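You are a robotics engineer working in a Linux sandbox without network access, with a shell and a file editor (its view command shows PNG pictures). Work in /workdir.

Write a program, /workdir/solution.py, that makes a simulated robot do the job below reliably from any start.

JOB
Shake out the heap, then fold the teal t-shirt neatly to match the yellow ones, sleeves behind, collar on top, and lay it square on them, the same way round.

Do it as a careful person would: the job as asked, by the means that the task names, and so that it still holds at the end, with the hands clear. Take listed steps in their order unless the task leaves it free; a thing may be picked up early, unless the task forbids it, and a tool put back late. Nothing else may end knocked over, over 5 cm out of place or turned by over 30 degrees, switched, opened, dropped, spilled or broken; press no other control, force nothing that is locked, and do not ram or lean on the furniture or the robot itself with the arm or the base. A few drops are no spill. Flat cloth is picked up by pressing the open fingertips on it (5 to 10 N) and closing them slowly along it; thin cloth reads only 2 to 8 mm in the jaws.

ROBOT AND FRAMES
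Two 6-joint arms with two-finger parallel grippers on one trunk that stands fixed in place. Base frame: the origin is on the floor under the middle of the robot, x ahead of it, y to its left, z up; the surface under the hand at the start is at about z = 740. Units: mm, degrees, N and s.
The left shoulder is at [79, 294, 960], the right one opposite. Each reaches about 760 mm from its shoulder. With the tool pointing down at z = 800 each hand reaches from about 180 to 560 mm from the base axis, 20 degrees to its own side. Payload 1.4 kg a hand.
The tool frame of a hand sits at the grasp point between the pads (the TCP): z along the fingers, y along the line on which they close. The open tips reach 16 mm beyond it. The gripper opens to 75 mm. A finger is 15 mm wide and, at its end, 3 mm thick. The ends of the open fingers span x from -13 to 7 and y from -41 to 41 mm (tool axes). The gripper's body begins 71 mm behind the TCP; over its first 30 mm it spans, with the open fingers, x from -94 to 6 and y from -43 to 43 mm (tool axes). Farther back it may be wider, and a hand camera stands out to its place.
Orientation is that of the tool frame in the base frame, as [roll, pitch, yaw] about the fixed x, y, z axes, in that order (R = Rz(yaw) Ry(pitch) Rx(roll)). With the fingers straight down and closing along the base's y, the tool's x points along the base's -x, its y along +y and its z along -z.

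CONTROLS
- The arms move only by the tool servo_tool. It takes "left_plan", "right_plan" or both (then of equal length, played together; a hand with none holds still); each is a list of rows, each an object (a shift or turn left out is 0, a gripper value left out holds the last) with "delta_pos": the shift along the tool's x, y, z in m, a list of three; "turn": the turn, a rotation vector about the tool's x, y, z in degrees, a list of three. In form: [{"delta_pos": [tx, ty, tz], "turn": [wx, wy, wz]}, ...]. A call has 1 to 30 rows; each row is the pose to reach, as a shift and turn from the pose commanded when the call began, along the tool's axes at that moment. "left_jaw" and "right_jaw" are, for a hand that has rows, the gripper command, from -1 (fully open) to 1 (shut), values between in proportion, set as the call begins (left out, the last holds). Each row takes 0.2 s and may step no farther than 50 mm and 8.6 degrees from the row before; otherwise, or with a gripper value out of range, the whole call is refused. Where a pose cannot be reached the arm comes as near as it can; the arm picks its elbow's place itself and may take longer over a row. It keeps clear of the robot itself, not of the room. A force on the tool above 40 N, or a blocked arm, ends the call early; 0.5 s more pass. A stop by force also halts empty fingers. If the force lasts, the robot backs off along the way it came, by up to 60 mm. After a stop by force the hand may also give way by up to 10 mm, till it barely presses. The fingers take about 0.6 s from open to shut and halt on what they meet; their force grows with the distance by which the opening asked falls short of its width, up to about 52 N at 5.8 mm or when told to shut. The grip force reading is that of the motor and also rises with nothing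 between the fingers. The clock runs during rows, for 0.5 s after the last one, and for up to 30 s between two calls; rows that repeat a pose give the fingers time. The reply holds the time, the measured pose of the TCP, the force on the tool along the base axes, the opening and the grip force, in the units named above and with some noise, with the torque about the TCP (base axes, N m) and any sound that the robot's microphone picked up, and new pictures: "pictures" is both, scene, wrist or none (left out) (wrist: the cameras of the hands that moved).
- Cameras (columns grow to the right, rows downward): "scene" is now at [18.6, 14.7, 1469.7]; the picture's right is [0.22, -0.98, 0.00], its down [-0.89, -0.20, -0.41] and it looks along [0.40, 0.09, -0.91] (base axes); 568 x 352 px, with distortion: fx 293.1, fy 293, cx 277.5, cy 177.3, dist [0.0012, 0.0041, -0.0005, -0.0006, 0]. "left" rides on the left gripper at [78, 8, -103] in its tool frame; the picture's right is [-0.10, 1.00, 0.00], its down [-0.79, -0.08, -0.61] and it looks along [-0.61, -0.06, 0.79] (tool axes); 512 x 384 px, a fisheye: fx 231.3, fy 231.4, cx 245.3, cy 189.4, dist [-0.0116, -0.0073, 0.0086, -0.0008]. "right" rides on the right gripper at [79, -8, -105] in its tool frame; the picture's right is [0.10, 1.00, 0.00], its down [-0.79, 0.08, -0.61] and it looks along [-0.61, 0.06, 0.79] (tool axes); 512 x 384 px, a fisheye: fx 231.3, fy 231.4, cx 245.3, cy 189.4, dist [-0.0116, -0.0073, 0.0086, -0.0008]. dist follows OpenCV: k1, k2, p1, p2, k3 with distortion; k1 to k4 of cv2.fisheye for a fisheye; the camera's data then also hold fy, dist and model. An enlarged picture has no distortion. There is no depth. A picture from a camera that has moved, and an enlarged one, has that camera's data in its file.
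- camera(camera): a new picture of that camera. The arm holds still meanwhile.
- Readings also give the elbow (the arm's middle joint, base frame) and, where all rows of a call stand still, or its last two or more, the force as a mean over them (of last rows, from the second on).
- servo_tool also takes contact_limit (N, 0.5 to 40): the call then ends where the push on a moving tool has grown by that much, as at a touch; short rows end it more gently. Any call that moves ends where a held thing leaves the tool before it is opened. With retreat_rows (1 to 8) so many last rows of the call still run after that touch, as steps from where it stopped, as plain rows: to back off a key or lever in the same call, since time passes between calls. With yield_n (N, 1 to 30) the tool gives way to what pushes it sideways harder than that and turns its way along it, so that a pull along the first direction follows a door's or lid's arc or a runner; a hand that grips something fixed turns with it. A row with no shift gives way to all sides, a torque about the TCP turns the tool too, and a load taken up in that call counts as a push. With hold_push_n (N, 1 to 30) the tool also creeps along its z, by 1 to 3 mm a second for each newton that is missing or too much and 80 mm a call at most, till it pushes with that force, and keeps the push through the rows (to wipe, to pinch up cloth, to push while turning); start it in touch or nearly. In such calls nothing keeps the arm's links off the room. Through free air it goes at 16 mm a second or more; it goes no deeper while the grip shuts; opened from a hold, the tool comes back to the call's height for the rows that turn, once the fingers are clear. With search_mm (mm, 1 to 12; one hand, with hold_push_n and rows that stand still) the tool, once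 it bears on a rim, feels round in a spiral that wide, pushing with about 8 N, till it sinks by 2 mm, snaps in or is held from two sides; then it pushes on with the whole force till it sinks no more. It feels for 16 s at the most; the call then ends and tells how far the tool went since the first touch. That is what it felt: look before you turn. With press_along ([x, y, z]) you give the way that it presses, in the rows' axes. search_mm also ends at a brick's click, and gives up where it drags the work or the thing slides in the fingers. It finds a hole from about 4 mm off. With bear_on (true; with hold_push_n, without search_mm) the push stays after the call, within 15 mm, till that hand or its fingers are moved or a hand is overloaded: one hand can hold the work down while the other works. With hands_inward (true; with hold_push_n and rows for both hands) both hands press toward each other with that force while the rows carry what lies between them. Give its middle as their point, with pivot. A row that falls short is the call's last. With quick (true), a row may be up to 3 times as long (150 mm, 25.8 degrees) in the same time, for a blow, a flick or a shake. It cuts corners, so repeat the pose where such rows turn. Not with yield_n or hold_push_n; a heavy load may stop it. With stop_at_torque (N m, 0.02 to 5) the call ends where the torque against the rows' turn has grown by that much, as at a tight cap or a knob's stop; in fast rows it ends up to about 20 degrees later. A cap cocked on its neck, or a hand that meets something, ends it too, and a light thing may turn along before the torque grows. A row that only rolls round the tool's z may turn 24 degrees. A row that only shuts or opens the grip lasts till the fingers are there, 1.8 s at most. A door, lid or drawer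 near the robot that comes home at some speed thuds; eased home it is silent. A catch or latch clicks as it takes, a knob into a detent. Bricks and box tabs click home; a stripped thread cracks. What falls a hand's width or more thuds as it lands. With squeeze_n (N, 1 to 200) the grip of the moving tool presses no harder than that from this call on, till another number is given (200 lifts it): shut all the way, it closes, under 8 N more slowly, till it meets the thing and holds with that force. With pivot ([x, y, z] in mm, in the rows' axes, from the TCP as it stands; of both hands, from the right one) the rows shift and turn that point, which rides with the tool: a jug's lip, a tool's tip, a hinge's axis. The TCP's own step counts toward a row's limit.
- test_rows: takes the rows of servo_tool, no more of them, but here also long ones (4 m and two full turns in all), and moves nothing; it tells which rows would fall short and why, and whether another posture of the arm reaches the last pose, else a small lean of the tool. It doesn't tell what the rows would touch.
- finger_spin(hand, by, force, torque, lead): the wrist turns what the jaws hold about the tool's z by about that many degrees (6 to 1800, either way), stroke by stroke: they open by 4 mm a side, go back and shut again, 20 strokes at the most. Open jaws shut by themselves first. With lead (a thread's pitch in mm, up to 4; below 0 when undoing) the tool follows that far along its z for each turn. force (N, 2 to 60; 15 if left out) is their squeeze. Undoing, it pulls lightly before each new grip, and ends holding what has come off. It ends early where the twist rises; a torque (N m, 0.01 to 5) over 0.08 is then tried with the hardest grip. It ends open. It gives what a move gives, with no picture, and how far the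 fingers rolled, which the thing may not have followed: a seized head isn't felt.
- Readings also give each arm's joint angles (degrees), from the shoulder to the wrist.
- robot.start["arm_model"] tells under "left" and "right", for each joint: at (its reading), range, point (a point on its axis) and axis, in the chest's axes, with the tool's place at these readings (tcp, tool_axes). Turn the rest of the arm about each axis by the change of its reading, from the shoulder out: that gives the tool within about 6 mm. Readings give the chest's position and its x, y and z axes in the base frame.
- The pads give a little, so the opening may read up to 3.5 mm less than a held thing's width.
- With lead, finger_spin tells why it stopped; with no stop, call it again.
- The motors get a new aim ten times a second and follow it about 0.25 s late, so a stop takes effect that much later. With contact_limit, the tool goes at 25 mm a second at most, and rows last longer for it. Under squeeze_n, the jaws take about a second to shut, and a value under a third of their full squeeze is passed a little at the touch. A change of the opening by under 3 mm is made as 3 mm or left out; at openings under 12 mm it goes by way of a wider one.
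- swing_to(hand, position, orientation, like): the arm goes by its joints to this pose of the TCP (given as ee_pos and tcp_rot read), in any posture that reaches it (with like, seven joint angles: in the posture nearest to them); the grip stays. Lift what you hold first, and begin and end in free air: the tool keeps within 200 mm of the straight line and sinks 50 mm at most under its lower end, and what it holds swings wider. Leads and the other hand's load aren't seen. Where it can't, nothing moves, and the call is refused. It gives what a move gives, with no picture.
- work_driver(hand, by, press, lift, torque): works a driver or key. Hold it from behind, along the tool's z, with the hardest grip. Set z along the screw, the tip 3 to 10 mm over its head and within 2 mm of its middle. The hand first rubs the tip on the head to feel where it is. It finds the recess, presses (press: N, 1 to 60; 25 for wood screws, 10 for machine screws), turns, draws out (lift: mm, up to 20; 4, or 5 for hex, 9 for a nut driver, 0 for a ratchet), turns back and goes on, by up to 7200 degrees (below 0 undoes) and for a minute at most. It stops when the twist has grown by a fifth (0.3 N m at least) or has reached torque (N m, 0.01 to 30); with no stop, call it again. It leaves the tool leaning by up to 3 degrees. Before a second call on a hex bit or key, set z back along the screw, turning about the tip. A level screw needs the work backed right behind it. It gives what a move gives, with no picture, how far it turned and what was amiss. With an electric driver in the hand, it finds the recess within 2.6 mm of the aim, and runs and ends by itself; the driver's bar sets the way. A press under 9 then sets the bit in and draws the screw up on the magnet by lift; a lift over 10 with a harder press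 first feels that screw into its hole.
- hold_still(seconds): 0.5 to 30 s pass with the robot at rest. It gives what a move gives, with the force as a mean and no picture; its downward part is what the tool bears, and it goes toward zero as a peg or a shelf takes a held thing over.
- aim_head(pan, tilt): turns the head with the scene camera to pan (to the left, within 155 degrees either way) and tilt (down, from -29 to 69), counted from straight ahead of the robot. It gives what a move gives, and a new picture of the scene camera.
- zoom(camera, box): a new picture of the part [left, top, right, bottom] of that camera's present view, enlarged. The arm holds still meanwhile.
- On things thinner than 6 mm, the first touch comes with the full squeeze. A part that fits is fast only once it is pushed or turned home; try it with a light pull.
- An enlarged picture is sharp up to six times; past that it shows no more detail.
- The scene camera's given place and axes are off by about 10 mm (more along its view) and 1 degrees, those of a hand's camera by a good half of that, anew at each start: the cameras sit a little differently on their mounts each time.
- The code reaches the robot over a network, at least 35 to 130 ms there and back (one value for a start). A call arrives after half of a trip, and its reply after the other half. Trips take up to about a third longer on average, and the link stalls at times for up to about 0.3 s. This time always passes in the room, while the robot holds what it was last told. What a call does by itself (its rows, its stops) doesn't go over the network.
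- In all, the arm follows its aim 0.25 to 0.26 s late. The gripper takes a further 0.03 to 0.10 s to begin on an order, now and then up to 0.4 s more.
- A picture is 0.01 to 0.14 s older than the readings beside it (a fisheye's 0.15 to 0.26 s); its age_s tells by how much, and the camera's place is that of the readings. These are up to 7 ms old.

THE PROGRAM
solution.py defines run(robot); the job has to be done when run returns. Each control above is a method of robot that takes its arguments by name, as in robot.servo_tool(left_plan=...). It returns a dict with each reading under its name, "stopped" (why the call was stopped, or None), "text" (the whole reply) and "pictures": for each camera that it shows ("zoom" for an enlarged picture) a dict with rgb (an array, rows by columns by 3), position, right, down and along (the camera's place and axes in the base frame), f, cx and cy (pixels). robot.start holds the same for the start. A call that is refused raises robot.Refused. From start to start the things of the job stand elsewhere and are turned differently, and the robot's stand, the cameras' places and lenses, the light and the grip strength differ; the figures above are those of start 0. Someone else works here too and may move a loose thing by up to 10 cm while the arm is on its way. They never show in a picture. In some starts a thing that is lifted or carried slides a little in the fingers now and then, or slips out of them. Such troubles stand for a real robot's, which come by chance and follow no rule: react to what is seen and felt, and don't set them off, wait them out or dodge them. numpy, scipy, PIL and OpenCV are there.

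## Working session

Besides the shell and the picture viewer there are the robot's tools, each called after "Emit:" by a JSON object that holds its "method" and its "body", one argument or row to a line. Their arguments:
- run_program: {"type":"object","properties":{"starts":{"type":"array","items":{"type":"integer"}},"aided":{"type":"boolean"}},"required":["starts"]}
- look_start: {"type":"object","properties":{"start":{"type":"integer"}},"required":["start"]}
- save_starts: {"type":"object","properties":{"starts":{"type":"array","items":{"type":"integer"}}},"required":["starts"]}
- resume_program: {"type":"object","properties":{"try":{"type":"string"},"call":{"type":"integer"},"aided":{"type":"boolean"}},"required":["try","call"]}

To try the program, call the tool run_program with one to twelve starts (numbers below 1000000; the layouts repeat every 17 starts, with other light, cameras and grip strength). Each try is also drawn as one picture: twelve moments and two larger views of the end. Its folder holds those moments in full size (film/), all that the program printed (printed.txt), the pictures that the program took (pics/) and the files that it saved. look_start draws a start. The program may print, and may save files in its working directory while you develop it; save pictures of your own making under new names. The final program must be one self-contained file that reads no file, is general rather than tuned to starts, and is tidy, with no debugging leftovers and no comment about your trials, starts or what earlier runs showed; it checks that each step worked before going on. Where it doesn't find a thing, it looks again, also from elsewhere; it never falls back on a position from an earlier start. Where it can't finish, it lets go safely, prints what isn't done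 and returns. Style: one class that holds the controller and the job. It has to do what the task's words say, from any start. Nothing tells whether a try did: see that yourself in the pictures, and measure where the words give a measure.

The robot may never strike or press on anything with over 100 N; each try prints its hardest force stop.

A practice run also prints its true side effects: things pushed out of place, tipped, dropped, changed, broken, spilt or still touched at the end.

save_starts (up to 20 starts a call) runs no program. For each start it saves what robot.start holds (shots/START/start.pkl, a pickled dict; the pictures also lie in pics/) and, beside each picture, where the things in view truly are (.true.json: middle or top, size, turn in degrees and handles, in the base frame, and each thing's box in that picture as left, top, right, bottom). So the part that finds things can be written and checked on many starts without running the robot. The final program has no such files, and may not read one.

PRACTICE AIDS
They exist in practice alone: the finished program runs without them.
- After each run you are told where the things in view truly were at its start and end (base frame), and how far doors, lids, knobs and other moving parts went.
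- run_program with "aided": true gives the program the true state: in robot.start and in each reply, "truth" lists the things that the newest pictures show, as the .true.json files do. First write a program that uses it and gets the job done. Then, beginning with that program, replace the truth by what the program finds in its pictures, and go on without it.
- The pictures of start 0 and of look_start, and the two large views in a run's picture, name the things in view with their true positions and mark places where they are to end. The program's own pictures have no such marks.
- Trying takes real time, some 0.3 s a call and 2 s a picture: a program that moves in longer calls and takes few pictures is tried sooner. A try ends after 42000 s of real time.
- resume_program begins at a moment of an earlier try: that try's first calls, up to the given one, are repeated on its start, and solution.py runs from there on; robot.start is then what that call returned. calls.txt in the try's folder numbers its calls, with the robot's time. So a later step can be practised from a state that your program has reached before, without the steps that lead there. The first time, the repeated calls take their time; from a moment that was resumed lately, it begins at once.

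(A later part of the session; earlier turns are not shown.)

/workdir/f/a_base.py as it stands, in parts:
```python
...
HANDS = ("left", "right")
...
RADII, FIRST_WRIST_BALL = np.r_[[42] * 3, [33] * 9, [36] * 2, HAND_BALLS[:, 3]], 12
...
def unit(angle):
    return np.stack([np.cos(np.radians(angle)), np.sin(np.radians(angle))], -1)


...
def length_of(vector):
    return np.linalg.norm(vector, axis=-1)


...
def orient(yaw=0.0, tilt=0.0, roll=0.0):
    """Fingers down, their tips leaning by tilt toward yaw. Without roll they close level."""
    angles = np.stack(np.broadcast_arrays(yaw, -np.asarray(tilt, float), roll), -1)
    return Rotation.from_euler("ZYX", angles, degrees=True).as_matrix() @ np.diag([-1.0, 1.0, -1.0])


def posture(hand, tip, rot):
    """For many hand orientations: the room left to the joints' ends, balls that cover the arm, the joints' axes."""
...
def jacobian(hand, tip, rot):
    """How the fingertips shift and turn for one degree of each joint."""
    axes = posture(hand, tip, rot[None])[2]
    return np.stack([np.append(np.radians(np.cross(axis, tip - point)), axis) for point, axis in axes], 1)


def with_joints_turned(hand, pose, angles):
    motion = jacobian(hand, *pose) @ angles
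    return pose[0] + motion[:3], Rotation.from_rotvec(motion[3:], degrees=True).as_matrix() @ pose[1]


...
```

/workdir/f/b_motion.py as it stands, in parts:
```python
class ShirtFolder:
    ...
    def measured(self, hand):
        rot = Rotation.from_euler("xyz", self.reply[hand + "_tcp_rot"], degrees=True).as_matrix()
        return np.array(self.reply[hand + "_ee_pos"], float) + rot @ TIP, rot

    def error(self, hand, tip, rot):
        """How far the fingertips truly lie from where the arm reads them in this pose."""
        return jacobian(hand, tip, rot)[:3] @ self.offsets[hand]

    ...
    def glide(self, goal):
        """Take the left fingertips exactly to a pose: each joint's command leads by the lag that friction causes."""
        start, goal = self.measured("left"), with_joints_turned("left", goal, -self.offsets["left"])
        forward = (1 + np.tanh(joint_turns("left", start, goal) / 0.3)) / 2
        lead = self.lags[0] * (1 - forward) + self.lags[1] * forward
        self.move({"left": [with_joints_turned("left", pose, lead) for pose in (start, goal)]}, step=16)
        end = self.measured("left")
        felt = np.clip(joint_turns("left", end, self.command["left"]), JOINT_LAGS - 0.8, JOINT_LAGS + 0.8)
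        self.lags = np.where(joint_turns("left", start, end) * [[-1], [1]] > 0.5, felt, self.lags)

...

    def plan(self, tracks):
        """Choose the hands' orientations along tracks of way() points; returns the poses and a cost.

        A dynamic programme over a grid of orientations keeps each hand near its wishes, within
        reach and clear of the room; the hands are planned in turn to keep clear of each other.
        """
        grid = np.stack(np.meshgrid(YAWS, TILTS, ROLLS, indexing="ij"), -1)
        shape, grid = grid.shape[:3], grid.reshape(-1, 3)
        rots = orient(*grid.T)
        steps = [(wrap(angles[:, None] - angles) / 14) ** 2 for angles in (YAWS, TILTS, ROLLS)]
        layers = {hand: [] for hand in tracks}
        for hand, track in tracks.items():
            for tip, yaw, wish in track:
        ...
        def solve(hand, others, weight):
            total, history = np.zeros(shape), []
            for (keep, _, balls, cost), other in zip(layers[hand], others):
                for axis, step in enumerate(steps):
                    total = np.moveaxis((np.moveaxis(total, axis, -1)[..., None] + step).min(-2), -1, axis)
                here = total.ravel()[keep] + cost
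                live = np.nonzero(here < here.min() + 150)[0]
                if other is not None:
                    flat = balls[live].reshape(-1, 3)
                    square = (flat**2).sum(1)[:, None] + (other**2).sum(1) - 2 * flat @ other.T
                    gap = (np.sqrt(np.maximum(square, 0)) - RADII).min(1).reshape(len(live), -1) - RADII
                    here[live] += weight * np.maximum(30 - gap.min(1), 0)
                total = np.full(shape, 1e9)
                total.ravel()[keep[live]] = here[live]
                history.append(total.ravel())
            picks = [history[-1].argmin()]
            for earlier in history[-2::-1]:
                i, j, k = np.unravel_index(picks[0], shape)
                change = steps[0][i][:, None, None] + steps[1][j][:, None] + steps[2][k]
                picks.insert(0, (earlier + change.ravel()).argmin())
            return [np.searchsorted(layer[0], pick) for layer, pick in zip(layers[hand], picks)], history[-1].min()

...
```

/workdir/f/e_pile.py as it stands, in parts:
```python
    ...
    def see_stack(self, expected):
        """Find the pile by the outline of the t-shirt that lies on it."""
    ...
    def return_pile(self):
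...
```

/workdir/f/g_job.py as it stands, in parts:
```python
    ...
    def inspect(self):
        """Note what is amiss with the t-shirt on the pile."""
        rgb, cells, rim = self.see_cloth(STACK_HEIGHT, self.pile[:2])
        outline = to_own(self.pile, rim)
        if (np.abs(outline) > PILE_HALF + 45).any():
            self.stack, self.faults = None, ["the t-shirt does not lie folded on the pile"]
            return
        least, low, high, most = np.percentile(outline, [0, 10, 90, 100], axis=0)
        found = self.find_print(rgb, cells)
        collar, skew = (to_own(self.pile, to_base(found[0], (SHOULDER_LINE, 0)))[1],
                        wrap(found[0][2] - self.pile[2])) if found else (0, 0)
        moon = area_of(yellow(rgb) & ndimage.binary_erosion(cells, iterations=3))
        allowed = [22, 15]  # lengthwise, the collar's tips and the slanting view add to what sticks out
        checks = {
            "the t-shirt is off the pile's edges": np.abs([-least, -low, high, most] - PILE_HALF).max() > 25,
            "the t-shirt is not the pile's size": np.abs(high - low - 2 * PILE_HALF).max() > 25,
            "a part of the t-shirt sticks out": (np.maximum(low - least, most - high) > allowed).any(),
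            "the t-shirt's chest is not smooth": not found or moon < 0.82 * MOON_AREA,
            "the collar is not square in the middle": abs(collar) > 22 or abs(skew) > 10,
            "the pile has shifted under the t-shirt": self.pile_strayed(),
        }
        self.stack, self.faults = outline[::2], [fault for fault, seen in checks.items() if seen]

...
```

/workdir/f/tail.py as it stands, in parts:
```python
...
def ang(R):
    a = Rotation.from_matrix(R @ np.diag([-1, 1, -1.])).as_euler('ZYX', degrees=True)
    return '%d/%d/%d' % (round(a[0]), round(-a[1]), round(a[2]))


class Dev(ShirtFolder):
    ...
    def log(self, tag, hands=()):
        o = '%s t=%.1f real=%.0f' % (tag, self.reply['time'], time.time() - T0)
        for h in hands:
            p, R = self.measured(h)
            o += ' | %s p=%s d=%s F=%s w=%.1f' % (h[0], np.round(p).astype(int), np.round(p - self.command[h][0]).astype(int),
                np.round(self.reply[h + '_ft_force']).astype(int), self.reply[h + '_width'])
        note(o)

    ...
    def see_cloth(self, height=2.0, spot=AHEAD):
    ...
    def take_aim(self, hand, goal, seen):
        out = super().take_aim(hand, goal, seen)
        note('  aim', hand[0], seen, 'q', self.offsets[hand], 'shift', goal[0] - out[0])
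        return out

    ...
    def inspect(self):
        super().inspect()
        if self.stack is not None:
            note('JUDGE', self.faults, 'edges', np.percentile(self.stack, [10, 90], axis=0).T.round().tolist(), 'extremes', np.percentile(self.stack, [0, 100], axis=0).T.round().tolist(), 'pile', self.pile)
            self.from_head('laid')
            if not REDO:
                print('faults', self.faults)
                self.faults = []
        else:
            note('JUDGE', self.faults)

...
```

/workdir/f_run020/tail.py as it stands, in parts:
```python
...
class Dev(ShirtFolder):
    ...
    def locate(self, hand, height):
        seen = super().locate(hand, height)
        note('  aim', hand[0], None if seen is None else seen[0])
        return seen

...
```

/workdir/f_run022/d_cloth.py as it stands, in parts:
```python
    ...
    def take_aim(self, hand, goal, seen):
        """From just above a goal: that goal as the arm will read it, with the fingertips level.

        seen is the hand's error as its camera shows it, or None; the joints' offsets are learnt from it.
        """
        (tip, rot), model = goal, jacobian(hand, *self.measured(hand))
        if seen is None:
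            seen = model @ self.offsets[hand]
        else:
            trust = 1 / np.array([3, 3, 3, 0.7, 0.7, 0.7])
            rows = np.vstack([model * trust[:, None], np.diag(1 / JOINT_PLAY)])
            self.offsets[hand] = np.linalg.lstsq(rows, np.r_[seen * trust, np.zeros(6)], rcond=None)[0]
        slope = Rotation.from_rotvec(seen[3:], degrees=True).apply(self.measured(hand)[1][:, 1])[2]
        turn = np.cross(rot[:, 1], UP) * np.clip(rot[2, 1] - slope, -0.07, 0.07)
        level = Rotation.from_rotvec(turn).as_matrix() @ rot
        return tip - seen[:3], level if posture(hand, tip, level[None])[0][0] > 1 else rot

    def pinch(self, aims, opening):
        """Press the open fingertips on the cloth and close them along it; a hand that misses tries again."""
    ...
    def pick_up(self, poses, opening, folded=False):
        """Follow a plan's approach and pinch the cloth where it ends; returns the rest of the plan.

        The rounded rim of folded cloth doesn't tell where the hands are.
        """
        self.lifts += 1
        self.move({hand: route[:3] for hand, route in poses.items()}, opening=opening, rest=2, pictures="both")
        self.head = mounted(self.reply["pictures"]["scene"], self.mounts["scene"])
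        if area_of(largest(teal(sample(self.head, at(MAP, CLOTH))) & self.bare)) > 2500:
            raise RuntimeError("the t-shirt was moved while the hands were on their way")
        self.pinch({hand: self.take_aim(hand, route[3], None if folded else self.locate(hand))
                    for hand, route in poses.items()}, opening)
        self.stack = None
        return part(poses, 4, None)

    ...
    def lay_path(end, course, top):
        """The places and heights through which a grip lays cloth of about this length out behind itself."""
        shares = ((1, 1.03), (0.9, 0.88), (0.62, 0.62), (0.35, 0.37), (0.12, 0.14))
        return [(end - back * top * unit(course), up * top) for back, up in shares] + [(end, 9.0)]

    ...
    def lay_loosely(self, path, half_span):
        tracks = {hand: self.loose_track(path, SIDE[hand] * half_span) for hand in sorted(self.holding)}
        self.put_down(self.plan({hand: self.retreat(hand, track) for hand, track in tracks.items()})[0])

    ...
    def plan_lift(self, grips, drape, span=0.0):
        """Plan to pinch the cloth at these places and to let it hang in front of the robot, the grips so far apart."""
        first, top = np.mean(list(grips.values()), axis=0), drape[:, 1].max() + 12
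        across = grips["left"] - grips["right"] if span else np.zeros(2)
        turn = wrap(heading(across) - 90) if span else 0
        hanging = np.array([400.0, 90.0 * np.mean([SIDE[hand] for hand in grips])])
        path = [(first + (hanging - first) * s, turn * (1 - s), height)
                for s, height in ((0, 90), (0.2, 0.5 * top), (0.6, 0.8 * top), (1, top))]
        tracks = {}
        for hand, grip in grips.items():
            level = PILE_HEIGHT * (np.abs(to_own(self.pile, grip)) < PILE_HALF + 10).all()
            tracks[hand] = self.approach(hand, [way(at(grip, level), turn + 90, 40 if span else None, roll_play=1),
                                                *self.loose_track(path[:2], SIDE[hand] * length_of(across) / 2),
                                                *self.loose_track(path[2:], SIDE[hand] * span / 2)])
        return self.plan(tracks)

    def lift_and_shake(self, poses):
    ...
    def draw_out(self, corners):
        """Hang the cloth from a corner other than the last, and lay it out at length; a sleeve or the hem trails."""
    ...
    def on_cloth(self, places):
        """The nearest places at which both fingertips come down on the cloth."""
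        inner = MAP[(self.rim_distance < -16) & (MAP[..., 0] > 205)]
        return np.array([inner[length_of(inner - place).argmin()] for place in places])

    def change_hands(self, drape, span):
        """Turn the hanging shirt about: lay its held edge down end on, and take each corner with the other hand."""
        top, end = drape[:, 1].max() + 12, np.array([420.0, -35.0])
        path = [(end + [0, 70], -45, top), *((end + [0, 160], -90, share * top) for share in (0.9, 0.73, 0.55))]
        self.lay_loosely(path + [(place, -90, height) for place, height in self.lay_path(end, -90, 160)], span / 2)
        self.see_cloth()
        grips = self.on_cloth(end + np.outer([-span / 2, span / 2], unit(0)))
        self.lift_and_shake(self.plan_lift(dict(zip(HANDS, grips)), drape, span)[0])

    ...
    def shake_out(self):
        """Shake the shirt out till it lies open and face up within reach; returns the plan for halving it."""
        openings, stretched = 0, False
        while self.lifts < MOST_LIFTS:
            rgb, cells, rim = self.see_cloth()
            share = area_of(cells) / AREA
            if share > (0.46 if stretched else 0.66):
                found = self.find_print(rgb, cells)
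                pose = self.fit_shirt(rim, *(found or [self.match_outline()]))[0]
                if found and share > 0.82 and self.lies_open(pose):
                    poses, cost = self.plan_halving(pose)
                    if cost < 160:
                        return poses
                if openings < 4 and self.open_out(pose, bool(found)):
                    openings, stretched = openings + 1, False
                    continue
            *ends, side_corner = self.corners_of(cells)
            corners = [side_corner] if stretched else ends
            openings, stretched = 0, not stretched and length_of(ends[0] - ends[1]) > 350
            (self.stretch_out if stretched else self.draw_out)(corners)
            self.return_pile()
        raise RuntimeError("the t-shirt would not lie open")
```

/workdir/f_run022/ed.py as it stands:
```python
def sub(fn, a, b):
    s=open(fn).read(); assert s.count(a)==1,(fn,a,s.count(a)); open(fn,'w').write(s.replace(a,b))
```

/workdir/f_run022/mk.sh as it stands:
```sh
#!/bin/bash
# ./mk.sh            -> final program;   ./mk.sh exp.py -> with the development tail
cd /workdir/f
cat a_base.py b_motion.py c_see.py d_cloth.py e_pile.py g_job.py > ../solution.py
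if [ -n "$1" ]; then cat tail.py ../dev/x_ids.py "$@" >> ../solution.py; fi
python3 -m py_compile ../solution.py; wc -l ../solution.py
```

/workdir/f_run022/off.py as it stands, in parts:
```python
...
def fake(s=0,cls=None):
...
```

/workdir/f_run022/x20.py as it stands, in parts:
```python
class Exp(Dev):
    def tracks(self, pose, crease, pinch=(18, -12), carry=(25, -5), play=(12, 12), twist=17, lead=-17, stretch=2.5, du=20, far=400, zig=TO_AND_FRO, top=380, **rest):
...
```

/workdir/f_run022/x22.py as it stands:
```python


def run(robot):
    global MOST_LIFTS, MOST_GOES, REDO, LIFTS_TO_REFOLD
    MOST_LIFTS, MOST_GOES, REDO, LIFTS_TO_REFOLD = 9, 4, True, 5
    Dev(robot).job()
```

```bash
cd /workdir/f; cp -r /workdir/f /workdir/f_pre024; cat > p7.py <<'E'
from ed import sub
sub('a_base.py','''def with_joints_turned(hand, pose, angles):''','''def error_model(hand, tip, rot):
    """How the joints' offsets show in the fingertips' true pose; in their height the wrist's counts twice."""
    model = jacobian(hand, tip, rot)
    model[2, 3] *= 2
    return model


def with_joints_turned(hand, pose, angles):''')
sub('b_motion.py','return jacobian(hand, tip, rot)[:3] @ self.offsets[hand]','return error_model(hand, tip, rot)[:3] @ self.offsets[hand]')
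sub('b_motion.py','''        start, goal = self.measured("left"), with_joints_turned("left", goal, -self.offsets["left"])
''','''        start = self.measured("left")
        goal = goal[0] - self.error("left", *goal), with_joints_turned("left", goal, -self.offsets["left"])[1]
''')
sub('d_cloth.py','(tip, rot), model = goal, jacobian(hand, *self.measured(hand))','(tip, rot), model = goal, error_model(hand, *self.measured(hand))')
sub('b_motion.py','def plan(self, tracks):','def plan(self, tracks, apart=30):')
sub('b_motion.py','the hands are planned in turn to keep clear of each other.','the hands are planned in turn to keep the arms apart.')
sub('b_motion.py','np.maximum(30 - gap.min(1), 0)','np.maximum(apart - gap.min(1), 0)')
sub('d_cloth.py','for hand, track in tracks.items()})[0])','for hand, track in tracks.items()}, apart=75)[0])')
sub('d_cloth.py','        return self.plan(tracks)\n','        return self.plan(tracks, apart=75)\n')
sub('d_cloth.py','''        top, end = drape[:, 1].max() + 12, np.array([420.0, -35.0])
        path = [(end + [0, 70], -45, top), *((end + [0, 160], -90, share * top) for share in (0.9, 0.73, 0.55))]
        self.lay_loosely(path + [(place, -90, height) for place, height in self.lay_path(end, -90, 160)], span / 2)
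        self.see_cloth()
        grips = self.on_cloth(end + np.outer([-span / 2, span / 2], unit(0)))
''','''        top, end = drape[:, 1].max() + 12, np.array([400.0, -25.0])
        path = [(end + [0, left], turn, share * top)
                for left, turn, share in ((35, 45, 1), (85, 90, 0.9), (135, 90, 0.73), (160, 90, 0.55))]
        self.lay_loosely(path + [(place, 90, height) for place, height in self.lay_path(end, -90, 160)], span / 2)
        self.see_cloth()
        grips = self.on_cloth(end + np.outer([span / 2, -span / 2], unit(0)))
''')
sub('d_cloth.py','''        self.pinch({hand: self.take_aim(hand, route[3], None if folded else self.locate(hand))
''','''        flat = not folded and self.stack is None
        self.pinch({hand: self.take_aim(hand, route[3], self.locate(hand) if flat else None)
''')
sub('d_cloth.py','''        openings, stretched = 0, False
        while''','''        if self.stack is not None:
            self.draw_out([self.pile[:2] + 80 * unit(self.pile[2])])
        openings, stretched = 0, False
        while''')
sub('tail.py','''    def plan(self, tracks):
        poses, cost = super().plan(tracks)''','''    def plan(self, tracks, apart=30):
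        poses, cost = super().plan(tracks, apart)''')
E
python3 p7.py; ./mk.sh none.py; cat > o13.py <<'E'
exec(open('off.py').read())
def gap(l,lo,r,ro):
    a=posture('left',np.array(l,float),lo[None]); b=posture('right',np.array(r,float),ro[None])
    ra,rb=a[0][0],b[0][0]; a,b=a[1][0],b[1][0]
    d=length_of(a[:,None]-b)-RADII[:,None]-RADII
    i,j=np.unravel_index(d.argmin(),d.shape)
    print(round(d.min()),i,j,np.round(l),ang(lo),round(ra),np.round(r),ang(ro),round(rb))
c=fake(16)
c.command={'left':(np.array([400,145,1140.]),orient(80,-25,-30)),'right':(np.array([400,-145,1140.]),orient(70,30,-30))}
c.holding=set(HANDS)
def pd(poses):
    for (l,lo),(r,ro) in zip(poses['left'],poses['right']): gap(l,lo,r,ro)
    c.command={h:p[-1] for h,p in poses.items()}
c.put_down=c.lift_and_shake=pd
c.see_cloth=lambda:0
c.on_cloth=lambda p:p
drape=np.array([[0,429.]])
c.change_hands(drape,300)
E
python3 o13.py
```

```text
1568 ../solution.py
167 17 22 [ 294.  116. 1181.] 45/-10/-40 6 [ 506.  -96. 1181.] 85/20/-50 8
146 19 22 [ 250.   60. 1137.] 60/-10/-30 4 [ 550.   60. 1137.] 130/15/-60 15
128 13 13 [ 250.  110. 1062.] 50/-5/-20 10 [ 550.  110. 1062.] 130/15/-60 24
105 13 13 [250. 135. 983.] 50/-5/-10 16 [550. 135. 983.] 130/15/-50 15
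79 13 12 [250. 135. 905.] 50/-5/0 25 [550. 135. 905.] 130/15/-40 9
77 13 11 [250. 119. 881.] 50/-5/0 29 [550. 119. 881.] 130/15/-40 17
83 13 10 [250.  74. 839.] 50/-5/0 21 [550.  74. 839.] 130/15/-30 14
80 13 9 [250.  31. 799.] 50/-5/0 15 [550.  31. 799.] 120/15/-20 10
77 13 9 [250.  -6. 762.] 50/-5/0 11 [550.  -6. 762.] 110/15/-20 23
81 13 8 [250. -25. 749.] 50/-5/0 9 [550. -25. 749.] 100/15/-10 8
78 13 8 [250. -25. 819.] 50/-10/0 11 [550. -25. 819.] 90/20/-10 9
370 15 22 [280. 232. 920.] 50/0/0 22 [ 430. -258.  920.] 80/15/-10 35
560 0 0 [310. 490. 970.] 50/5/0 13 [ 310. -490.  970.] 70/5/-10 7
364 15 22 [430. 232. 905.] 20/20/0 40 [ 280. -258.  905.] 70/15/0 30
79 8 13 [550. -25. 840.] 10/30/-10 11 [250. -25. 840.] 70/25/0 43
76 8 13 [550. -25. 780.] 0/30/0 7 [250. -25. 780.] 70/25/0 38
76 8 13 [550. -25. 740.] -10/30/0 13 [250. -25. 740.] 70/20/0 41
84 7 13 [550. -25. 830.] -10/30/-10 15 [250. -25. 830.] 60/20/-10 47
125 7 13 [543.  26. 960.] 8/25/-20 9 [257. -66. 960.] 68/15/-20 32
144 15 21 [ 488.  111. 1093.] 44/20/-30 17 [ 312. -131. 1093.] 94/10/-30 16
166 15 21 [ 400.  150. 1181.] 80/15/-40 7 [ 400. -150. 1181.] 130/10/-40 8
```

```bash
cd /workdir/f; cat > p8.py <<'E'
from ed import sub
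sub('d_cloth.py','''            self.draw_out([self.pile[:2] + 80 * unit(self.pile[2])])
''','''            self.draw_out([self.pile[:2] + 80 * unit(self.pile[2])])  # off the pile by its collar
            self.return_pile()
''')
sub('g_job.py','''        """Note what is amiss with the t-shirt on the pile."""
''','''        """Note what is amiss with the t-shirt on the pile."""
        if self.stack is not None:
            self.see_stack(self.pile)
''')
E
python3 p8.py; sed -i 's/= 9, 4, True, 5/= 12, 4, True, 7/' x22.py; ./mk.sh x22.py
```

```text
1576 ../solution.py
```

Emit:
{"method": "run_program", "body": {
  "starts": [2057,2058,2059,2060,2062,2064,2066,2067,2069,2070,2071,2072],
  "aided": true
}}

```text
start 2057: the program ran to its end; ended at 578 s after 286 calls; force stops 0; side effects: none; picture: runs/024_start2057/film.png
truly, at the start (base frame, mm): teal t-shirt middle [461.0, 77.0, 742.0], its own corners (two of the hem, then the upper outer ends) [[220.0, 230.0, 742.0], [239.0, -102.0, 742.0], [589.0, -169.0, 743.0], [561.0, 335.0, 743.0]], the middle of its top edge [663.0, 88.0, 742.0], 100% lying open; folded yellow t-shirt middle [441.0, 492.0, 771.0], turned -57.0 degrees; folded yellow t-shirt middle [448.0, 497.0, 750.0], turned -60.0 degrees
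truly, at the end (base frame, mm): teal t-shirt middle [330.0, 58.0, 759.0], its own corners (two of the hem, then the upper outer ends) [[306.0, 137.0, 743.0], [265.0, 240.0, 742.0], [312.0, 58.0, 741.0], [385.0, -108.0, 749.0]], the middle of its top edge [366.0, -39.0, 742.0], 36% lying open; folded yellow t-shirt middle [433.0, 505.0, 771.0], turned -59.0 degrees; folded yellow t-shirt middle [440.0, 507.0, 750.0], turned -61.0 degrees; tea towel middle [-61.0, 650.0, 913.0], its own corners [[116.0, 552.0, 911.0], [113.0, 556.0, 913.0], [107.0, 555.0, 914.0], [102.0, 554.0, 916.0]], 27% lying open
truly, parts that move: blender speed dial turns from 0 (shut) to 120 (open) degrees: 0 at the start, 0 to 0 on the way, 0 at the end
Not yet right: the t-shirt's chest is not smooth
Trouble: the cloth slipped out of the fingers
Not yet right: the t-shirt does not lie folded on the pile
Trouble: a hand could not reach its place
Not yet right: the t-shirt does not lie folded on the pile
Trouble: the t-shirt was moved while the hands were on their way
Not yet right: the t-shirt does not lie folded on the pile
Not done: the t-shirt does not lie folded on the pile

start 2058: the program ran to its end; ended at 164 s after 91 calls; force stops 0; side effects: none; picture: runs/024_start2058/film.png
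truly, at the start (base frame, mm): teal t-shirt middle [412.0, 133.0, 742.0], its own corners (two of the hem, then the upper outer ends) [[165.0, 276.0, 742.0], [197.0, -55.0, 742.0], [550.0, -108.0, 743.0], [502.0, 395.0, 743.0]], the middle of its top edge [614.0, 152.0, 742.0], 100% lying open; folded yellow t-shirt middle [306.0, 492.0, 771.0], turned -72.0 degrees; folded yellow t-shirt middle [315.0, 505.0, 750.0], turned -75.0 degrees
truly, at the end (base frame, mm): teal t-shirt middle [319.0, 490.0, 793.0], its own corners (two of the hem, then the upper outer ends) [[403.0, 559.0, 783.0], [422.0, 498.0, 783.0], [326.0, 532.0, 783.0], [315.0, 463.0, 787.0]], the middle of its top edge [421.0, 530.0, 788.0], 30% lying open; folded yellow t-shirt middle [328.0, 490.0, 771.0], turned -70.0 degrees; folded yellow t-shirt middle [338.0, 499.0, 750.0], turned -72.0 degrees
The t-shirt lies folded on the pile.

start 2059: the program ran to its end; ended at 369 s after 221 calls; force stops 0; side effects: none; picture: runs/024_start2059/film.png
truly, at the start (base frame, mm): teal t-shirt middle [449.0, -44.0, 742.0], its own corners (two of the hem, then the upper outer ends) [[263.0, 172.0, 742.0], [184.0, -151.0, 742.0], [500.0, -317.0, 743.0], [620.0, 173.0, 743.0]], the middle of its top edge [646.0, -93.0, 742.0], 100% lying open; folded yellow t-shirt middle [455.0, 437.0, 771.0], turned -103.0 degrees; folded yellow t-shirt middle [466.0, 438.0, 750.0], turned -106.0 degrees
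truly, at the end (base frame, mm): teal t-shirt middle [343.0, 311.0, 757.0], its own corners (two of the hem, then the upper outer ends) [[316.0, 465.0, 752.0], [289.0, 478.0, 756.0], [389.0, 314.0, 753.0], [417.0, 346.0, 742.0]], the middle of its top edge [383.0, 109.0, 742.0], 28% lying open; folded yellow t-shirt middle [457.0, 461.0, 771.0], turned -117.0 degrees; tea towel middle [154.0, 703.0, 913.0], its own corners [[286.0, 550.0, 911.0], [286.0, 555.0, 913.0], [279.0, 555.0, 914.0], [274.0, 557.0, 916.0]], 27% lying open; folded yellow t-shirt middle [460.0, 455.0, 750.0], turned -115.0 degrees; blender speed dial middle [268.0, 899.0, 995.0], turned to 0.0 degrees (shut 0.0, open 120.0)
truly, parts that move: blender speed dial turns from 0 (shut) to 120 (open) degrees: 0 at the start, 0 to 0 on the way, 0 at the end; top kitchen unit drawer slides from 0 (shut) to 475 (open) mm: 0 at the start, 0 to 0 on the way, 0 at the end
Not yet right: the t-shirt's chest is not smooth
Trouble: the fingers closed on nothing
Not yet right: the t-shirt does not lie folded on the pile
Trouble: the fingers closed on nothing
Not yet right: the t-shirt does not lie folded on the pile
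Trouble: the fingers closed on nothing
Not yet right: the t-shirt does not lie folded on the pile
Not done: the t-shirt does not lie folded on the pile

start 2060: the program ran to its end; ended at 162 s after 85 calls; force stops 0; side effects: none; picture: runs/024_start2060/film.png
truly, at the start (base frame, mm): teal t-shirt middle [427.0, 3.0, 742.0], its own corners (two of the hem, then the upper outer ends) [[237.0, 215.0, 742.0], [165.0, -110.0, 742.0], [485.0, -268.0, 743.0], [594.0, 224.0, 743.0]], the middle of its top edge [625.0, -41.0, 742.0], 100% lying open; folded yellow t-shirt middle [530.0, 452.0, 771.0], turned -88.0 degrees
truly, at the end (base frame, mm): teal t-shirt middle [527.0, 439.0, 794.0], its own corners (two of the hem, then the upper outer ends) [[629.0, 458.0, 783.0], [614.0, 412.0, 783.0], [539.0, 481.0, 783.0], [547.0, 411.0, 792.0]], the middle of its top edge [639.0, 445.0, 787.0], 29% lying open; tea towel middle [122.0, 718.0, 913.0], its own corners [[258.0, 568.0, 911.0], [257.0, 573.0, 913.0], [251.0, 574.0, 914.0], [246.0, 575.0, 916.0]], 27% lying open; folded yellow t-shirt middle [529.0, 439.0, 771.0], turned -86.0 degrees; folded yellow t-shirt middle [534.0, 443.0, 750.0], turned -86.0 degrees; blender speed dial middle [232.0, 917.0, 995.0], turned to 0.0 degrees (shut 0.0, open 120.0)
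truly, parts that move: blender speed dial turns from 0 (shut) to 120 (open) degrees: 0 at the start, 0 to 0 on the way, 0 at the end
The t-shirt lies folded on the pile.

start 2062: the program ran to its end; ended at 163 s after 92 calls; force stops 0; side effects: none; picture: runs/024_start2062/film.png
truly, at the start (base frame, mm): teal t-shirt middle [427.0, 78.0, 742.0], its own corners (two of the hem, then the upper outer ends) [[221.0, 275.0, 742.0], [174.0, -54.0, 742.0], [505.0, -188.0, 743.0], [575.0, 312.0, 743.0]], the middle of its top edge [628.0, 50.0, 742.0], 100% lying open; folded yellow t-shirt middle [433.0, 500.0, 771.0], turned -110.0 degrees; folded yellow t-shirt middle [442.0, 500.0, 750.0], turned -113.0 degrees
truly, at the end (base frame, mm): teal t-shirt middle [446.0, 485.0, 795.0], its own corners (two of the hem, then the upper outer ends) [[561.0, 496.0, 783.0], [506.0, 452.0, 790.0], [465.0, 525.0, 783.0], [457.0, 452.0, 797.0]], the middle of its top edge [556.0, 450.0, 783.0], 29% lying open; folded yellow t-shirt middle [456.0, 486.0, 771.0], turned -107.0 degrees; folded yellow t-shirt middle [465.0, 478.0, 750.0], turned -107.0 degrees; tea towel middle [23.0, 737.0, 913.0], its own corners [[181.0, 610.0, 911.0], [179.0, 615.0, 913.0], [173.0, 615.0, 914.0], [168.0, 615.0, 916.0]], 27% lying open
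truly, parts that move: blender speed dial turns from 0 (shut) to 120 (open) degrees: 0 at the start, 0 to 0 on the way, 0 at the end
Trouble: the cloth slipped out of the fingers
Not yet right: the t-shirt does not lie folded on the pile
The t-shirt lies folded on the pile.

start 2064: the program ran to its end; ended at 225 s after 126 calls; force stops 0; side effects: tee pile was pushed out of place; tee pile was pushed out of place; picture: runs/024_start2064/film.png
truly, at the start (base frame, mm): teal t-shirt middle [480.0, 156.0, 742.0], its own corners (two of the hem, then the upper outer ends) [[244.0, 317.0, 742.0], [252.0, -16.0, 742.0], [600.0, -93.0, 743.0], [588.0, 411.0, 743.0]], the middle of its top edge [682.0, 161.0, 742.0], 100% lying open; folded yellow t-shirt middle [379.0, 601.0, 771.0], turned -84.0 degrees; folded yellow t-shirt middle [389.0, 606.0, 750.0], turned -87.0 degrees
truly, at the end (base frame, mm): teal t-shirt middle [359.0, 157.0, 763.0], its own corners (two of the hem, then the upper outer ends) [[407.0, 183.0, 783.0], [231.0, 392.0, 746.0], [541.0, 301.0, 771.0], [309.0, -32.0, 746.0]], the middle of its top edge [492.0, 58.0, 769.0], 62% lying open; folded yellow t-shirt middle [460.0, 250.0, 750.0], turned -85.0 degrees; folded yellow t-shirt middle [454.0, 206.0, 771.0], turned -30.0 degrees
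truly, parts that move: blender speed dial turns from 0 (shut) to 120 (open) degrees: 0 at the start, 0 to 0 on the way, 0 at the end
Trouble: the t-shirt does not lie evenly halved
Not yet right: the t-shirt does not lie folded on the pile
Trouble: the t-shirt does not lie evenly halved
Not yet right: the t-shirt does not lie folded on the pile
Trouble: stopped in row 11 (right hand): the held thing left the tool; the commanded pose is now the measured one
Not yet right: the t-shirt does not lie folded on the pile
Trouble: the yellow pile is not in view
Not yet right: the t-shirt does not lie folded on the pile
Trouble: the yellow pile is not in view
Trouble: the yellow pile is not in view
Trouble: the yellow pile is not in view
Not done: the t-shirt does not lie folded on the pile; the pile is not back in its place

start 2066: the program ran to its end; ended at 152 s after 81 calls; force stops 0; side effects: none; picture: runs/024_start2066/film.png
truly, at the start (base frame, mm): teal t-shirt middle [451.0, -39.0, 742.0], its own corners (two of the hem, then the upper outer ends) [[243.0, 156.0, 742.0], [200.0, -174.0, 742.0], [532.0, -304.0, 743.0], [598.0, 196.0, 743.0]], the middle of its top edge [652.0, -65.0, 742.0], 100% lying open; folded yellow t-shirt middle [499.0, 355.0, 771.0], turned -112.0 degrees; folded yellow t-shirt middle [508.0, 354.0, 750.0], turned -115.0 degrees
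truly, at the end (base frame, mm): teal t-shirt middle [498.0, 333.0, 792.0], its own corners (two of the hem, then the upper outer ends) [[612.0, 332.0, 783.0], [566.0, 266.0, 783.0], [558.0, 336.0, 783.0], [482.0, 310.0, 789.0]], the middle of its top edge [603.0, 303.0, 786.0], 29% lying open; tea towel middle [89.0, 612.0, 913.0], its own corners [[242.0, 480.0, 911.0], [240.0, 485.0, 913.0], [234.0, 484.0, 914.0], [229.0, 485.0, 916.0]], 27% lying open; folded yellow t-shirt middle [501.0, 340.0, 771.0], turned -111.0 degrees; folded yellow t-shirt middle [505.0, 336.0, 750.0], turned -111.0 degrees; blender speed dial middle [173.0, 823.0, 995.0], turned to 0.0 degrees (shut 0.0, open 120.0); washing basket middle [576.0, 742.0, 782.0], turned -96.0 degrees; blender middle [183.0, 915.0, 985.0], turned -6.0 degrees; top kitchen unit drawer middle [-43.0, 705.0, 787.0], slid to 0.0 (shut 0.0, open 475.0)
truly, parts that move: blender speed dial turns from 0 (shut) to 120 (open) degrees: 0 at the start, 0 to 0 on the way, 0 at the end; top kitchen unit drawer slides from 0 (shut) to 475 (open) mm: 0 at the start, 0 to 0 on the way, 0 at the end
The t-shirt lies folded on the pile.

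start 2067: the program ran to its end; ended at 171 s after 95 calls; force stops 0; side effects: none; picture: runs/024_start2067/film.png
truly, at the start (base frame, mm): teal t-shirt middle [436.0, -10.0, 742.0], its own corners (two of the hem, then the upper outer ends) [[247.0, 204.0, 742.0], [173.0, -121.0, 742.0], [491.0, -282.0, 743.0], [604.0, 210.0, 743.0]], the middle of its top edge [633.0, -55.0, 742.0], 100% lying open
truly, at the end (base frame, mm): teal t-shirt middle [527.0, 456.0, 793.0], its own corners (two of the hem, then the upper outer ends) [[618.0, 436.0, 783.0], [583.0, 384.0, 783.0], [575.0, 476.0, 783.0], [523.0, 430.0, 789.0]], the middle of its top edge [627.0, 387.0, 783.0], 30% lying open; tea towel middle [155.0, 720.0, 913.0], its own corners [[291.0, 571.0, 911.0], [290.0, 576.0, 913.0], [284.0, 576.0, 914.0], [279.0, 578.0, 916.0]], 27% lying open; folded yellow t-shirt middle [534.0, 444.0, 771.0], turned -122.0 degrees; folded yellow t-shirt middle [536.0, 434.0, 750.0], turned -121.0 degrees; blender speed dial middle [263.0, 920.0, 995.0], turned to 0.0 degrees (shut 0.0, open 120.0)
truly, parts that move: blender speed dial turns from 0 (shut) to 120 (open) degrees: 0 at the start, 0 to 0 on the way, 0 at the end
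The t-shirt lies folded on the pile.

start 2069: the program ran to its end; ended at 572 s after 257 calls; force stops 0; side effects: none; picture: runs/024_start2069/film.png
truly, at the start (base frame, mm): teal t-shirt middle [465.0, 142.0, 742.0], its own corners (two of the hem, then the upper outer ends) [[199.0, 245.0, 742.0], [282.0, -77.0, 742.0], [639.0, -74.0, 743.0], [513.0, 414.0, 743.0]], the middle of its top edge [661.0, 192.0, 742.0], 100% lying open; folded yellow t-shirt middle [307.0, 538.0, 771.0], turned -44.0 degrees; folded yellow t-shirt middle [311.0, 545.0, 750.0], turned -47.0 degrees
truly, at the end (base frame, mm): teal t-shirt middle [308.0, 523.0, 798.0], its own corners (two of the hem, then the upper outer ends) [[349.0, 597.0, 783.0], [350.0, 559.0, 799.0], [302.0, 552.0, 783.0], [306.0, 562.0, 802.0]], the middle of its top edge [391.0, 613.0, 783.0], 28% lying open; folded yellow t-shirt middle [321.0, 538.0, 771.0], turned -43.0 degrees; folded yellow t-shirt middle [328.0, 542.0, 750.0], turned -43.0 degrees
Not yet right: the t-shirt is not the pile's size; the t-shirt's chest is not smooth; the collar is not square in the middle
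Not done: the t-shirt's chest is not smooth; the collar is not square in the middle

start 2070: the program ran to its end; ended at 163 s after 91 calls; force stops 0; side effects: none; picture: runs/024_start2070/film.png
truly, at the start (base frame, mm): teal t-shirt middle [432.0, 109.0, 742.0], its own corners (two of the hem, then the upper outer ends) [[181.0, 244.0, 742.0], [224.0, -87.0, 742.0], [579.0, -126.0, 743.0], [513.0, 374.0, 743.0]], the middle of its top edge [633.0, 135.0, 742.0], 100% lying open; folded yellow t-shirt middle [244.0, 500.0, 771.0], turned -70.0 degrees; folded yellow t-shirt middle [253.0, 514.0, 750.0], turned -73.0 degrees
truly, at the end (base frame, mm): teal t-shirt middle [271.0, 497.0, 794.0], its own corners (two of the hem, then the upper outer ends) [[329.0, 566.0, 783.0], [365.0, 517.0, 783.0], [265.0, 548.0, 783.0], [300.0, 483.0, 789.0]], the middle of its top edge [364.0, 564.0, 783.0], 29% lying open; folded yellow t-shirt middle [284.0, 513.0, 771.0], turned -57.0 degrees; folded yellow t-shirt middle [295.0, 514.0, 750.0], turned -61.0 degrees
The t-shirt lies folded on the pile.

start 2071: the program ran to its end; ended at 150 s after 85 calls; force stops 0; side effects: none; picture: runs/024_start2071/film.png
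truly, at the start (base frame, mm): teal t-shirt middle [474.0, 26.0, 742.0], its own corners (two of the hem, then the upper outer ends) [[235.0, 183.0, 742.0], [249.0, -150.0, 742.0], [599.0, -221.0, 743.0], [578.0, 283.0, 743.0]], the middle of its top edge [676.0, 34.0, 742.0], 100% lying open; folded yellow t-shirt middle [429.0, 460.0, 771.0], turned -55.0 degrees; folded yellow t-shirt middle [434.0, 466.0, 750.0], turned -58.0 degrees
truly, at the end (base frame, mm): teal t-shirt middle [420.0, 447.0, 793.0], its own corners (two of the hem, then the upper outer ends) [[478.0, 514.0, 783.0], [501.0, 463.0, 783.0], [420.0, 481.0, 782.0], [451.0, 433.0, 789.0]], the middle of its top edge [519.0, 514.0, 782.0], 31% lying open; folded yellow t-shirt middle [427.0, 448.0, 771.0], turned -56.0 degrees; folded yellow t-shirt middle [442.0, 437.0, 750.0], turned -65.0 degrees; tea towel middle [-2.0, 636.0, 913.0], its own corners [[165.0, 523.0, 911.0], [163.0, 527.0, 913.0], [156.0, 526.0, 914.0], [152.0, 526.0, 916.0]], 27% lying open; washing basket middle [468.0, 821.0, 782.0], turned -90.0 degrees; blender speed dial middle [57.0, 855.0, 995.0], turned to 0.0 degrees (shut 0.0, open 120.0)
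truly, parts that move: blender speed dial turns from 0 (shut) to 120 (open) degrees: 0 at the start, 0 to 0 on the way, 0 at the end
The t-shirt lies folded on the pile.

start 2072: the program ran to its end; ended at 152 s after 84 calls; force stops 0; side effects: none; picture: runs/024_start2072/film.png
truly, at the start (base frame, mm): teal t-shirt middle [464.0, 23.0, 742.0], its own corners (two of the hem, then the upper outer ends) [[255.0, 217.0, 742.0], [213.0, -113.0, 742.0], [545.0, -242.0, 743.0], [610.0, 258.0, 743.0]], the middle of its top edge [665.0, -3.0, 742.0], 100% lying open; folded yellow t-shirt middle [525.0, 418.0, 771.0], turned -89.0 degrees; folded yellow t-shirt middle [537.0, 425.0, 750.0], turned -91.0 degrees
truly, at the end (base frame, mm): teal t-shirt middle [526.0, 402.0, 794.0], its own corners (two of the hem, then the upper outer ends) [[614.0, 434.0, 783.0], [608.0, 383.0, 784.0], [550.0, 443.0, 782.0], [531.0, 383.0, 791.0]], the middle of its top edge [643.0, 407.0, 781.0], 30% lying open; tea towel middle [63.0, 673.0, 913.0], its own corners [[220.0, 546.0, 911.0], [218.0, 551.0, 913.0], [211.0, 550.0, 914.0], [207.0, 550.0, 916.0]], 27% lying open; folded yellow t-shirt middle [528.0, 405.0, 771.0], turned -87.0 degrees; folded yellow t-shirt middle [541.0, 413.0, 750.0], turned -87.0 degrees; blender speed dial middle [141.0, 886.0, 995.0], turned to 0.0 degrees (shut 0.0, open 120.0)
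truly, parts that move: blender speed dial turns from 0 (shut) to 120 (open) degrees: 0 at the start, 0 to 0 on the way, 0 at the end
The t-shirt lies folded on the pile.
```

```bash
cd /workdir; cat > dev/laid.py <<'E'
import glob,cv2,numpy as np,sys
ims=[]
for d in sorted(glob.glob('runs/%s_start*'%sys.argv[1])):
    for f in sorted(glob.glob(d+'/*laid*')):
        im=cv2.imread(f); im=cv2.resize(im,(270,297)); cv2.putText(im,d[5:]+f[len(d)+4:len(d)+6],(4,14),0,0.5,(255,255,255),1); ims.append(im)
while len(ims)%6: ims.append(ims[0]*0)
cv2.imwrite('m1.png',np.vstack([np.hstack(ims[i:i+6]) for i in range(0,len(ims),6)]))
E
python3 dev/laid.py 024; cat > dev/lay.sh <<'E'
for d in runs/$1_start*; do awk -v D=$d '/OP lay_on_pile/{f=1;n=0;print D} f&&/aim r/{sub(/.*q /,"");printf "   q %s\n",$0} f&&/held/{print "  ",$0} f&&/carried/{n++; if(n==3) print "  ",$0} f&&/LETGO/{print "   LETGO";f=0} f&&/LAID/{print "   ",$0;f=0}' $d/log.txt; done | sed -e 's/t=[0-9.]* real=[0-9]*//' -e 's/F=\[[^]]*\]//g' -e 's/corners.*//' -e 's/pile \[.*//' | cut -c1-170
E
bash dev/lay.sh 024
```

```text
runs/024_start2057
   q [-0.6  0.5 -0.2  1.6  0.4 -3.6] shift [ 0.2 -9.8 -8.4]
     held  | r p=[329 -35 759] d=[13 11  7]  w=6.1 | l p=[410  64 745] d=[ 1 -4  1]  w=5.2
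     carried  | r p=[362 331 824] d=[ 6  3 16]  w=5.2 | l p=[517 331 799] d=[-4 -7  6]  w=4.9
    LAID centre [-8 -3 13] top 46.0 neck [100  -7   4] 
runs/024_start2058
   q [ 0.4 -0.1  0.2 -1.1  1.1  0.3] shift [2.4 1.4 3.4]
     held  | r p=[322 -50 743] d=[9 7 3]  w=6.3 | l p=[427  60 744] d=[ 4 -8  2]  w=5.1
     carried  | r p=[375 310 799] d=[ 5 -3 12]  w=5.4 | l p=[528 329 802] d=[-5 -7  9]  w=4.8
    LAID centre [-9  2 11] top 44.0 neck [100   7   6] 
runs/024_start2059
   q [ 0.3  0.1 -0.3  1.3  0.9 -1.7] shift [-0.9 -3.5 -4.2]
     held  | r p=[327 -43 755] d=[ 9 13  8]  w=6.2 | l p=[411  64 747] d=[ 0 -5  1]  w=7.8
     carried  | r p=[345 309 812] d=[-1 -3 14]  w=5.0 | l p=[505 332 805] d=[-2 -6 11]  w=7.0
    LAID centre [-8  0 10] top 44.0 neck [106  -2   6] 
runs/024_start2060
   q [-0.3  0.3 -0.4  1.3  0.4 -0.1] shift [-0.2 -4.9 -5.2]
     held  | r p=[329 -46 755] d=[13 10  7]  w=7.1 | l p=[408  62 747] d=[ 4 -6  2]  w=6.1
     carried  | r p=[349 320 815] d=[ 2 -1 15]  w=6.8 | l p=[511 334 804] d=[ 0 -5 11]  w=5.1
    LAID centre [-3 -1 12] top 43.0 neck [108  -1   5] 
runs/024_start2062
   q [-0.6  0.4 -0.1  0.9 -0.6 -2.9] shift [-0.4 -5.  -5. ]
     held  | r p=[327 -37 755] d=[12 11  7]  w=5.8 | l p=[412  78 745] d=[-1 -3  1]  w=5.5
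     carried  | r p=[335 319 814] d=[ 2 -4 13]  w=5.5 | l p=[504 339 804] d=[ 0 -9 11]  w=5.3
    LAID centre [-10  -4  13] top 44.0 neck [106  -5   1] 
runs/024_start2066
   q [ 0.1 -0.1  0.  -0.4  0.7 -1.2] shift [ 2.7 -0.4  1.9]
     held  | r p=[321 -39 748] d=[ 9 14  7]  w=5.2 | l p=[410  60 752] d=[ 6 -4  3]  w=6.4
     carried  | r p=[355 335 806] d=[ 4 -2 17]  w=5.0 | l p=[516 340 799] d=[-5 -5  6]  w=6.2
    LAID centre [-1 -7 11] top 41.0 neck [107   3   4] 
runs/024_start2067
   q [ 0.1 -0.2  0.2 -0.9 -0.3  0. ] shift [1.3 2.9 3.9]
     held  | r p=[317 -56 747] d=[11  9  8]  w=6.4 | l p=[410  70 746] d=[ 1 -5  0]  w=6.1
     carried  | r p=[339 303 800] d=[ 2 -2 15]  w=5.2 | l p=[504 335 805] d=[-2 -8 11]  w=5.2
    LAID centre [-13   4  11] top 42.0 neck [109   0   1] 
runs/024_start2069
   q [ 0.3  0.4 -0.1  2.3  3.4 -2.2] shift [  0.2 -14.2 -11. ]
     held  | r p=[327 -21 760] d=[ 9 14  6]  w=4.4 | l p=[419  77 745] d=[ 3 -6  2]  w=6.4
     carried  | r p=[365 328 825] d=[ -2 -13  13]  w=4.0 | l p=[541 331 813] d=[ -2 -17  19]  w=5.2
    LAID centre [ -6 -14  14] top 48.0 neck [108 -19   2] 
runs/024_start2069
   q [-0.2  0.5  0.   2.   2.5 -2. ] shift [  1.  -13.8 -11.1]
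     held  | r p=[327 -23 761] d=[15  9  7]  w=4.4 | l p=[410  72 745] d=[ 6 -8  2]  w=6.0
     carried  | r p=[368 335 823] d=[ 1 -3 11]  w=4.0 | l p=[540 349 803] d=[-2 -4  8]  w=3.6
    LAID centre [-19  -1  16] top 48.0 neck [103  -1   1] 
runs/024_start2070
   q [-0.6  0.4 -0.1  1.9  1.2  0.1] shift [ -0.8 -11.   -9.2]
     held  | r p=[321 -30 759] d=[ 7 16  7]  w=3.8 | l p=[409  72 746] d=[-2 -4  1]  w=5.4
     carried  | r p=[354 328 820] d=[-2  2 12]  w=3.6 | l p=[519 327 794] d=[-12  -9   0]  w=5.2
    LAID centre [-18  -6  12] top 41.0 neck [95  0  1] 
runs/024_start2071
   q [ 0.   0.3 -0.1 -0.1 -0.7 -4.7] shift [ 0.6 -0.8 -1. ]
     held  | r p=[317 -48 751] d=[ 7 12  7]  w=4.9 | l p=[413  70 746] d=[ 3 -4  0]  w=5.3
     carried  | r p=[354 321 814] d=[ 2  2 18]  w=4.2 | l p=[524 343 807] d=[ 0 -6 13]  w=4.9
    LAID centre [-7  1 11] top 37.0 neck [112   2   0] 
runs/024_start2072
   q [ 0.1 -0.1  0.2 -1.3  0.2 -1.9] shift [3.9 1.6 4.6]
     held  | r p=[319 -40 746] d=[10 14  8]  w=4.7 | l p=[415  71 747] d=[ 2 -4  1]  w=5.3
     carried  | r p=[350 325 803] d=[ 7 -1 17]  w=4.3 | l p=[511 348 800] d=[-5 -7  6]  w=5.0
    LAID centre [-1 -3 12] top 42.0 neck [115  -4  -1] 
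```

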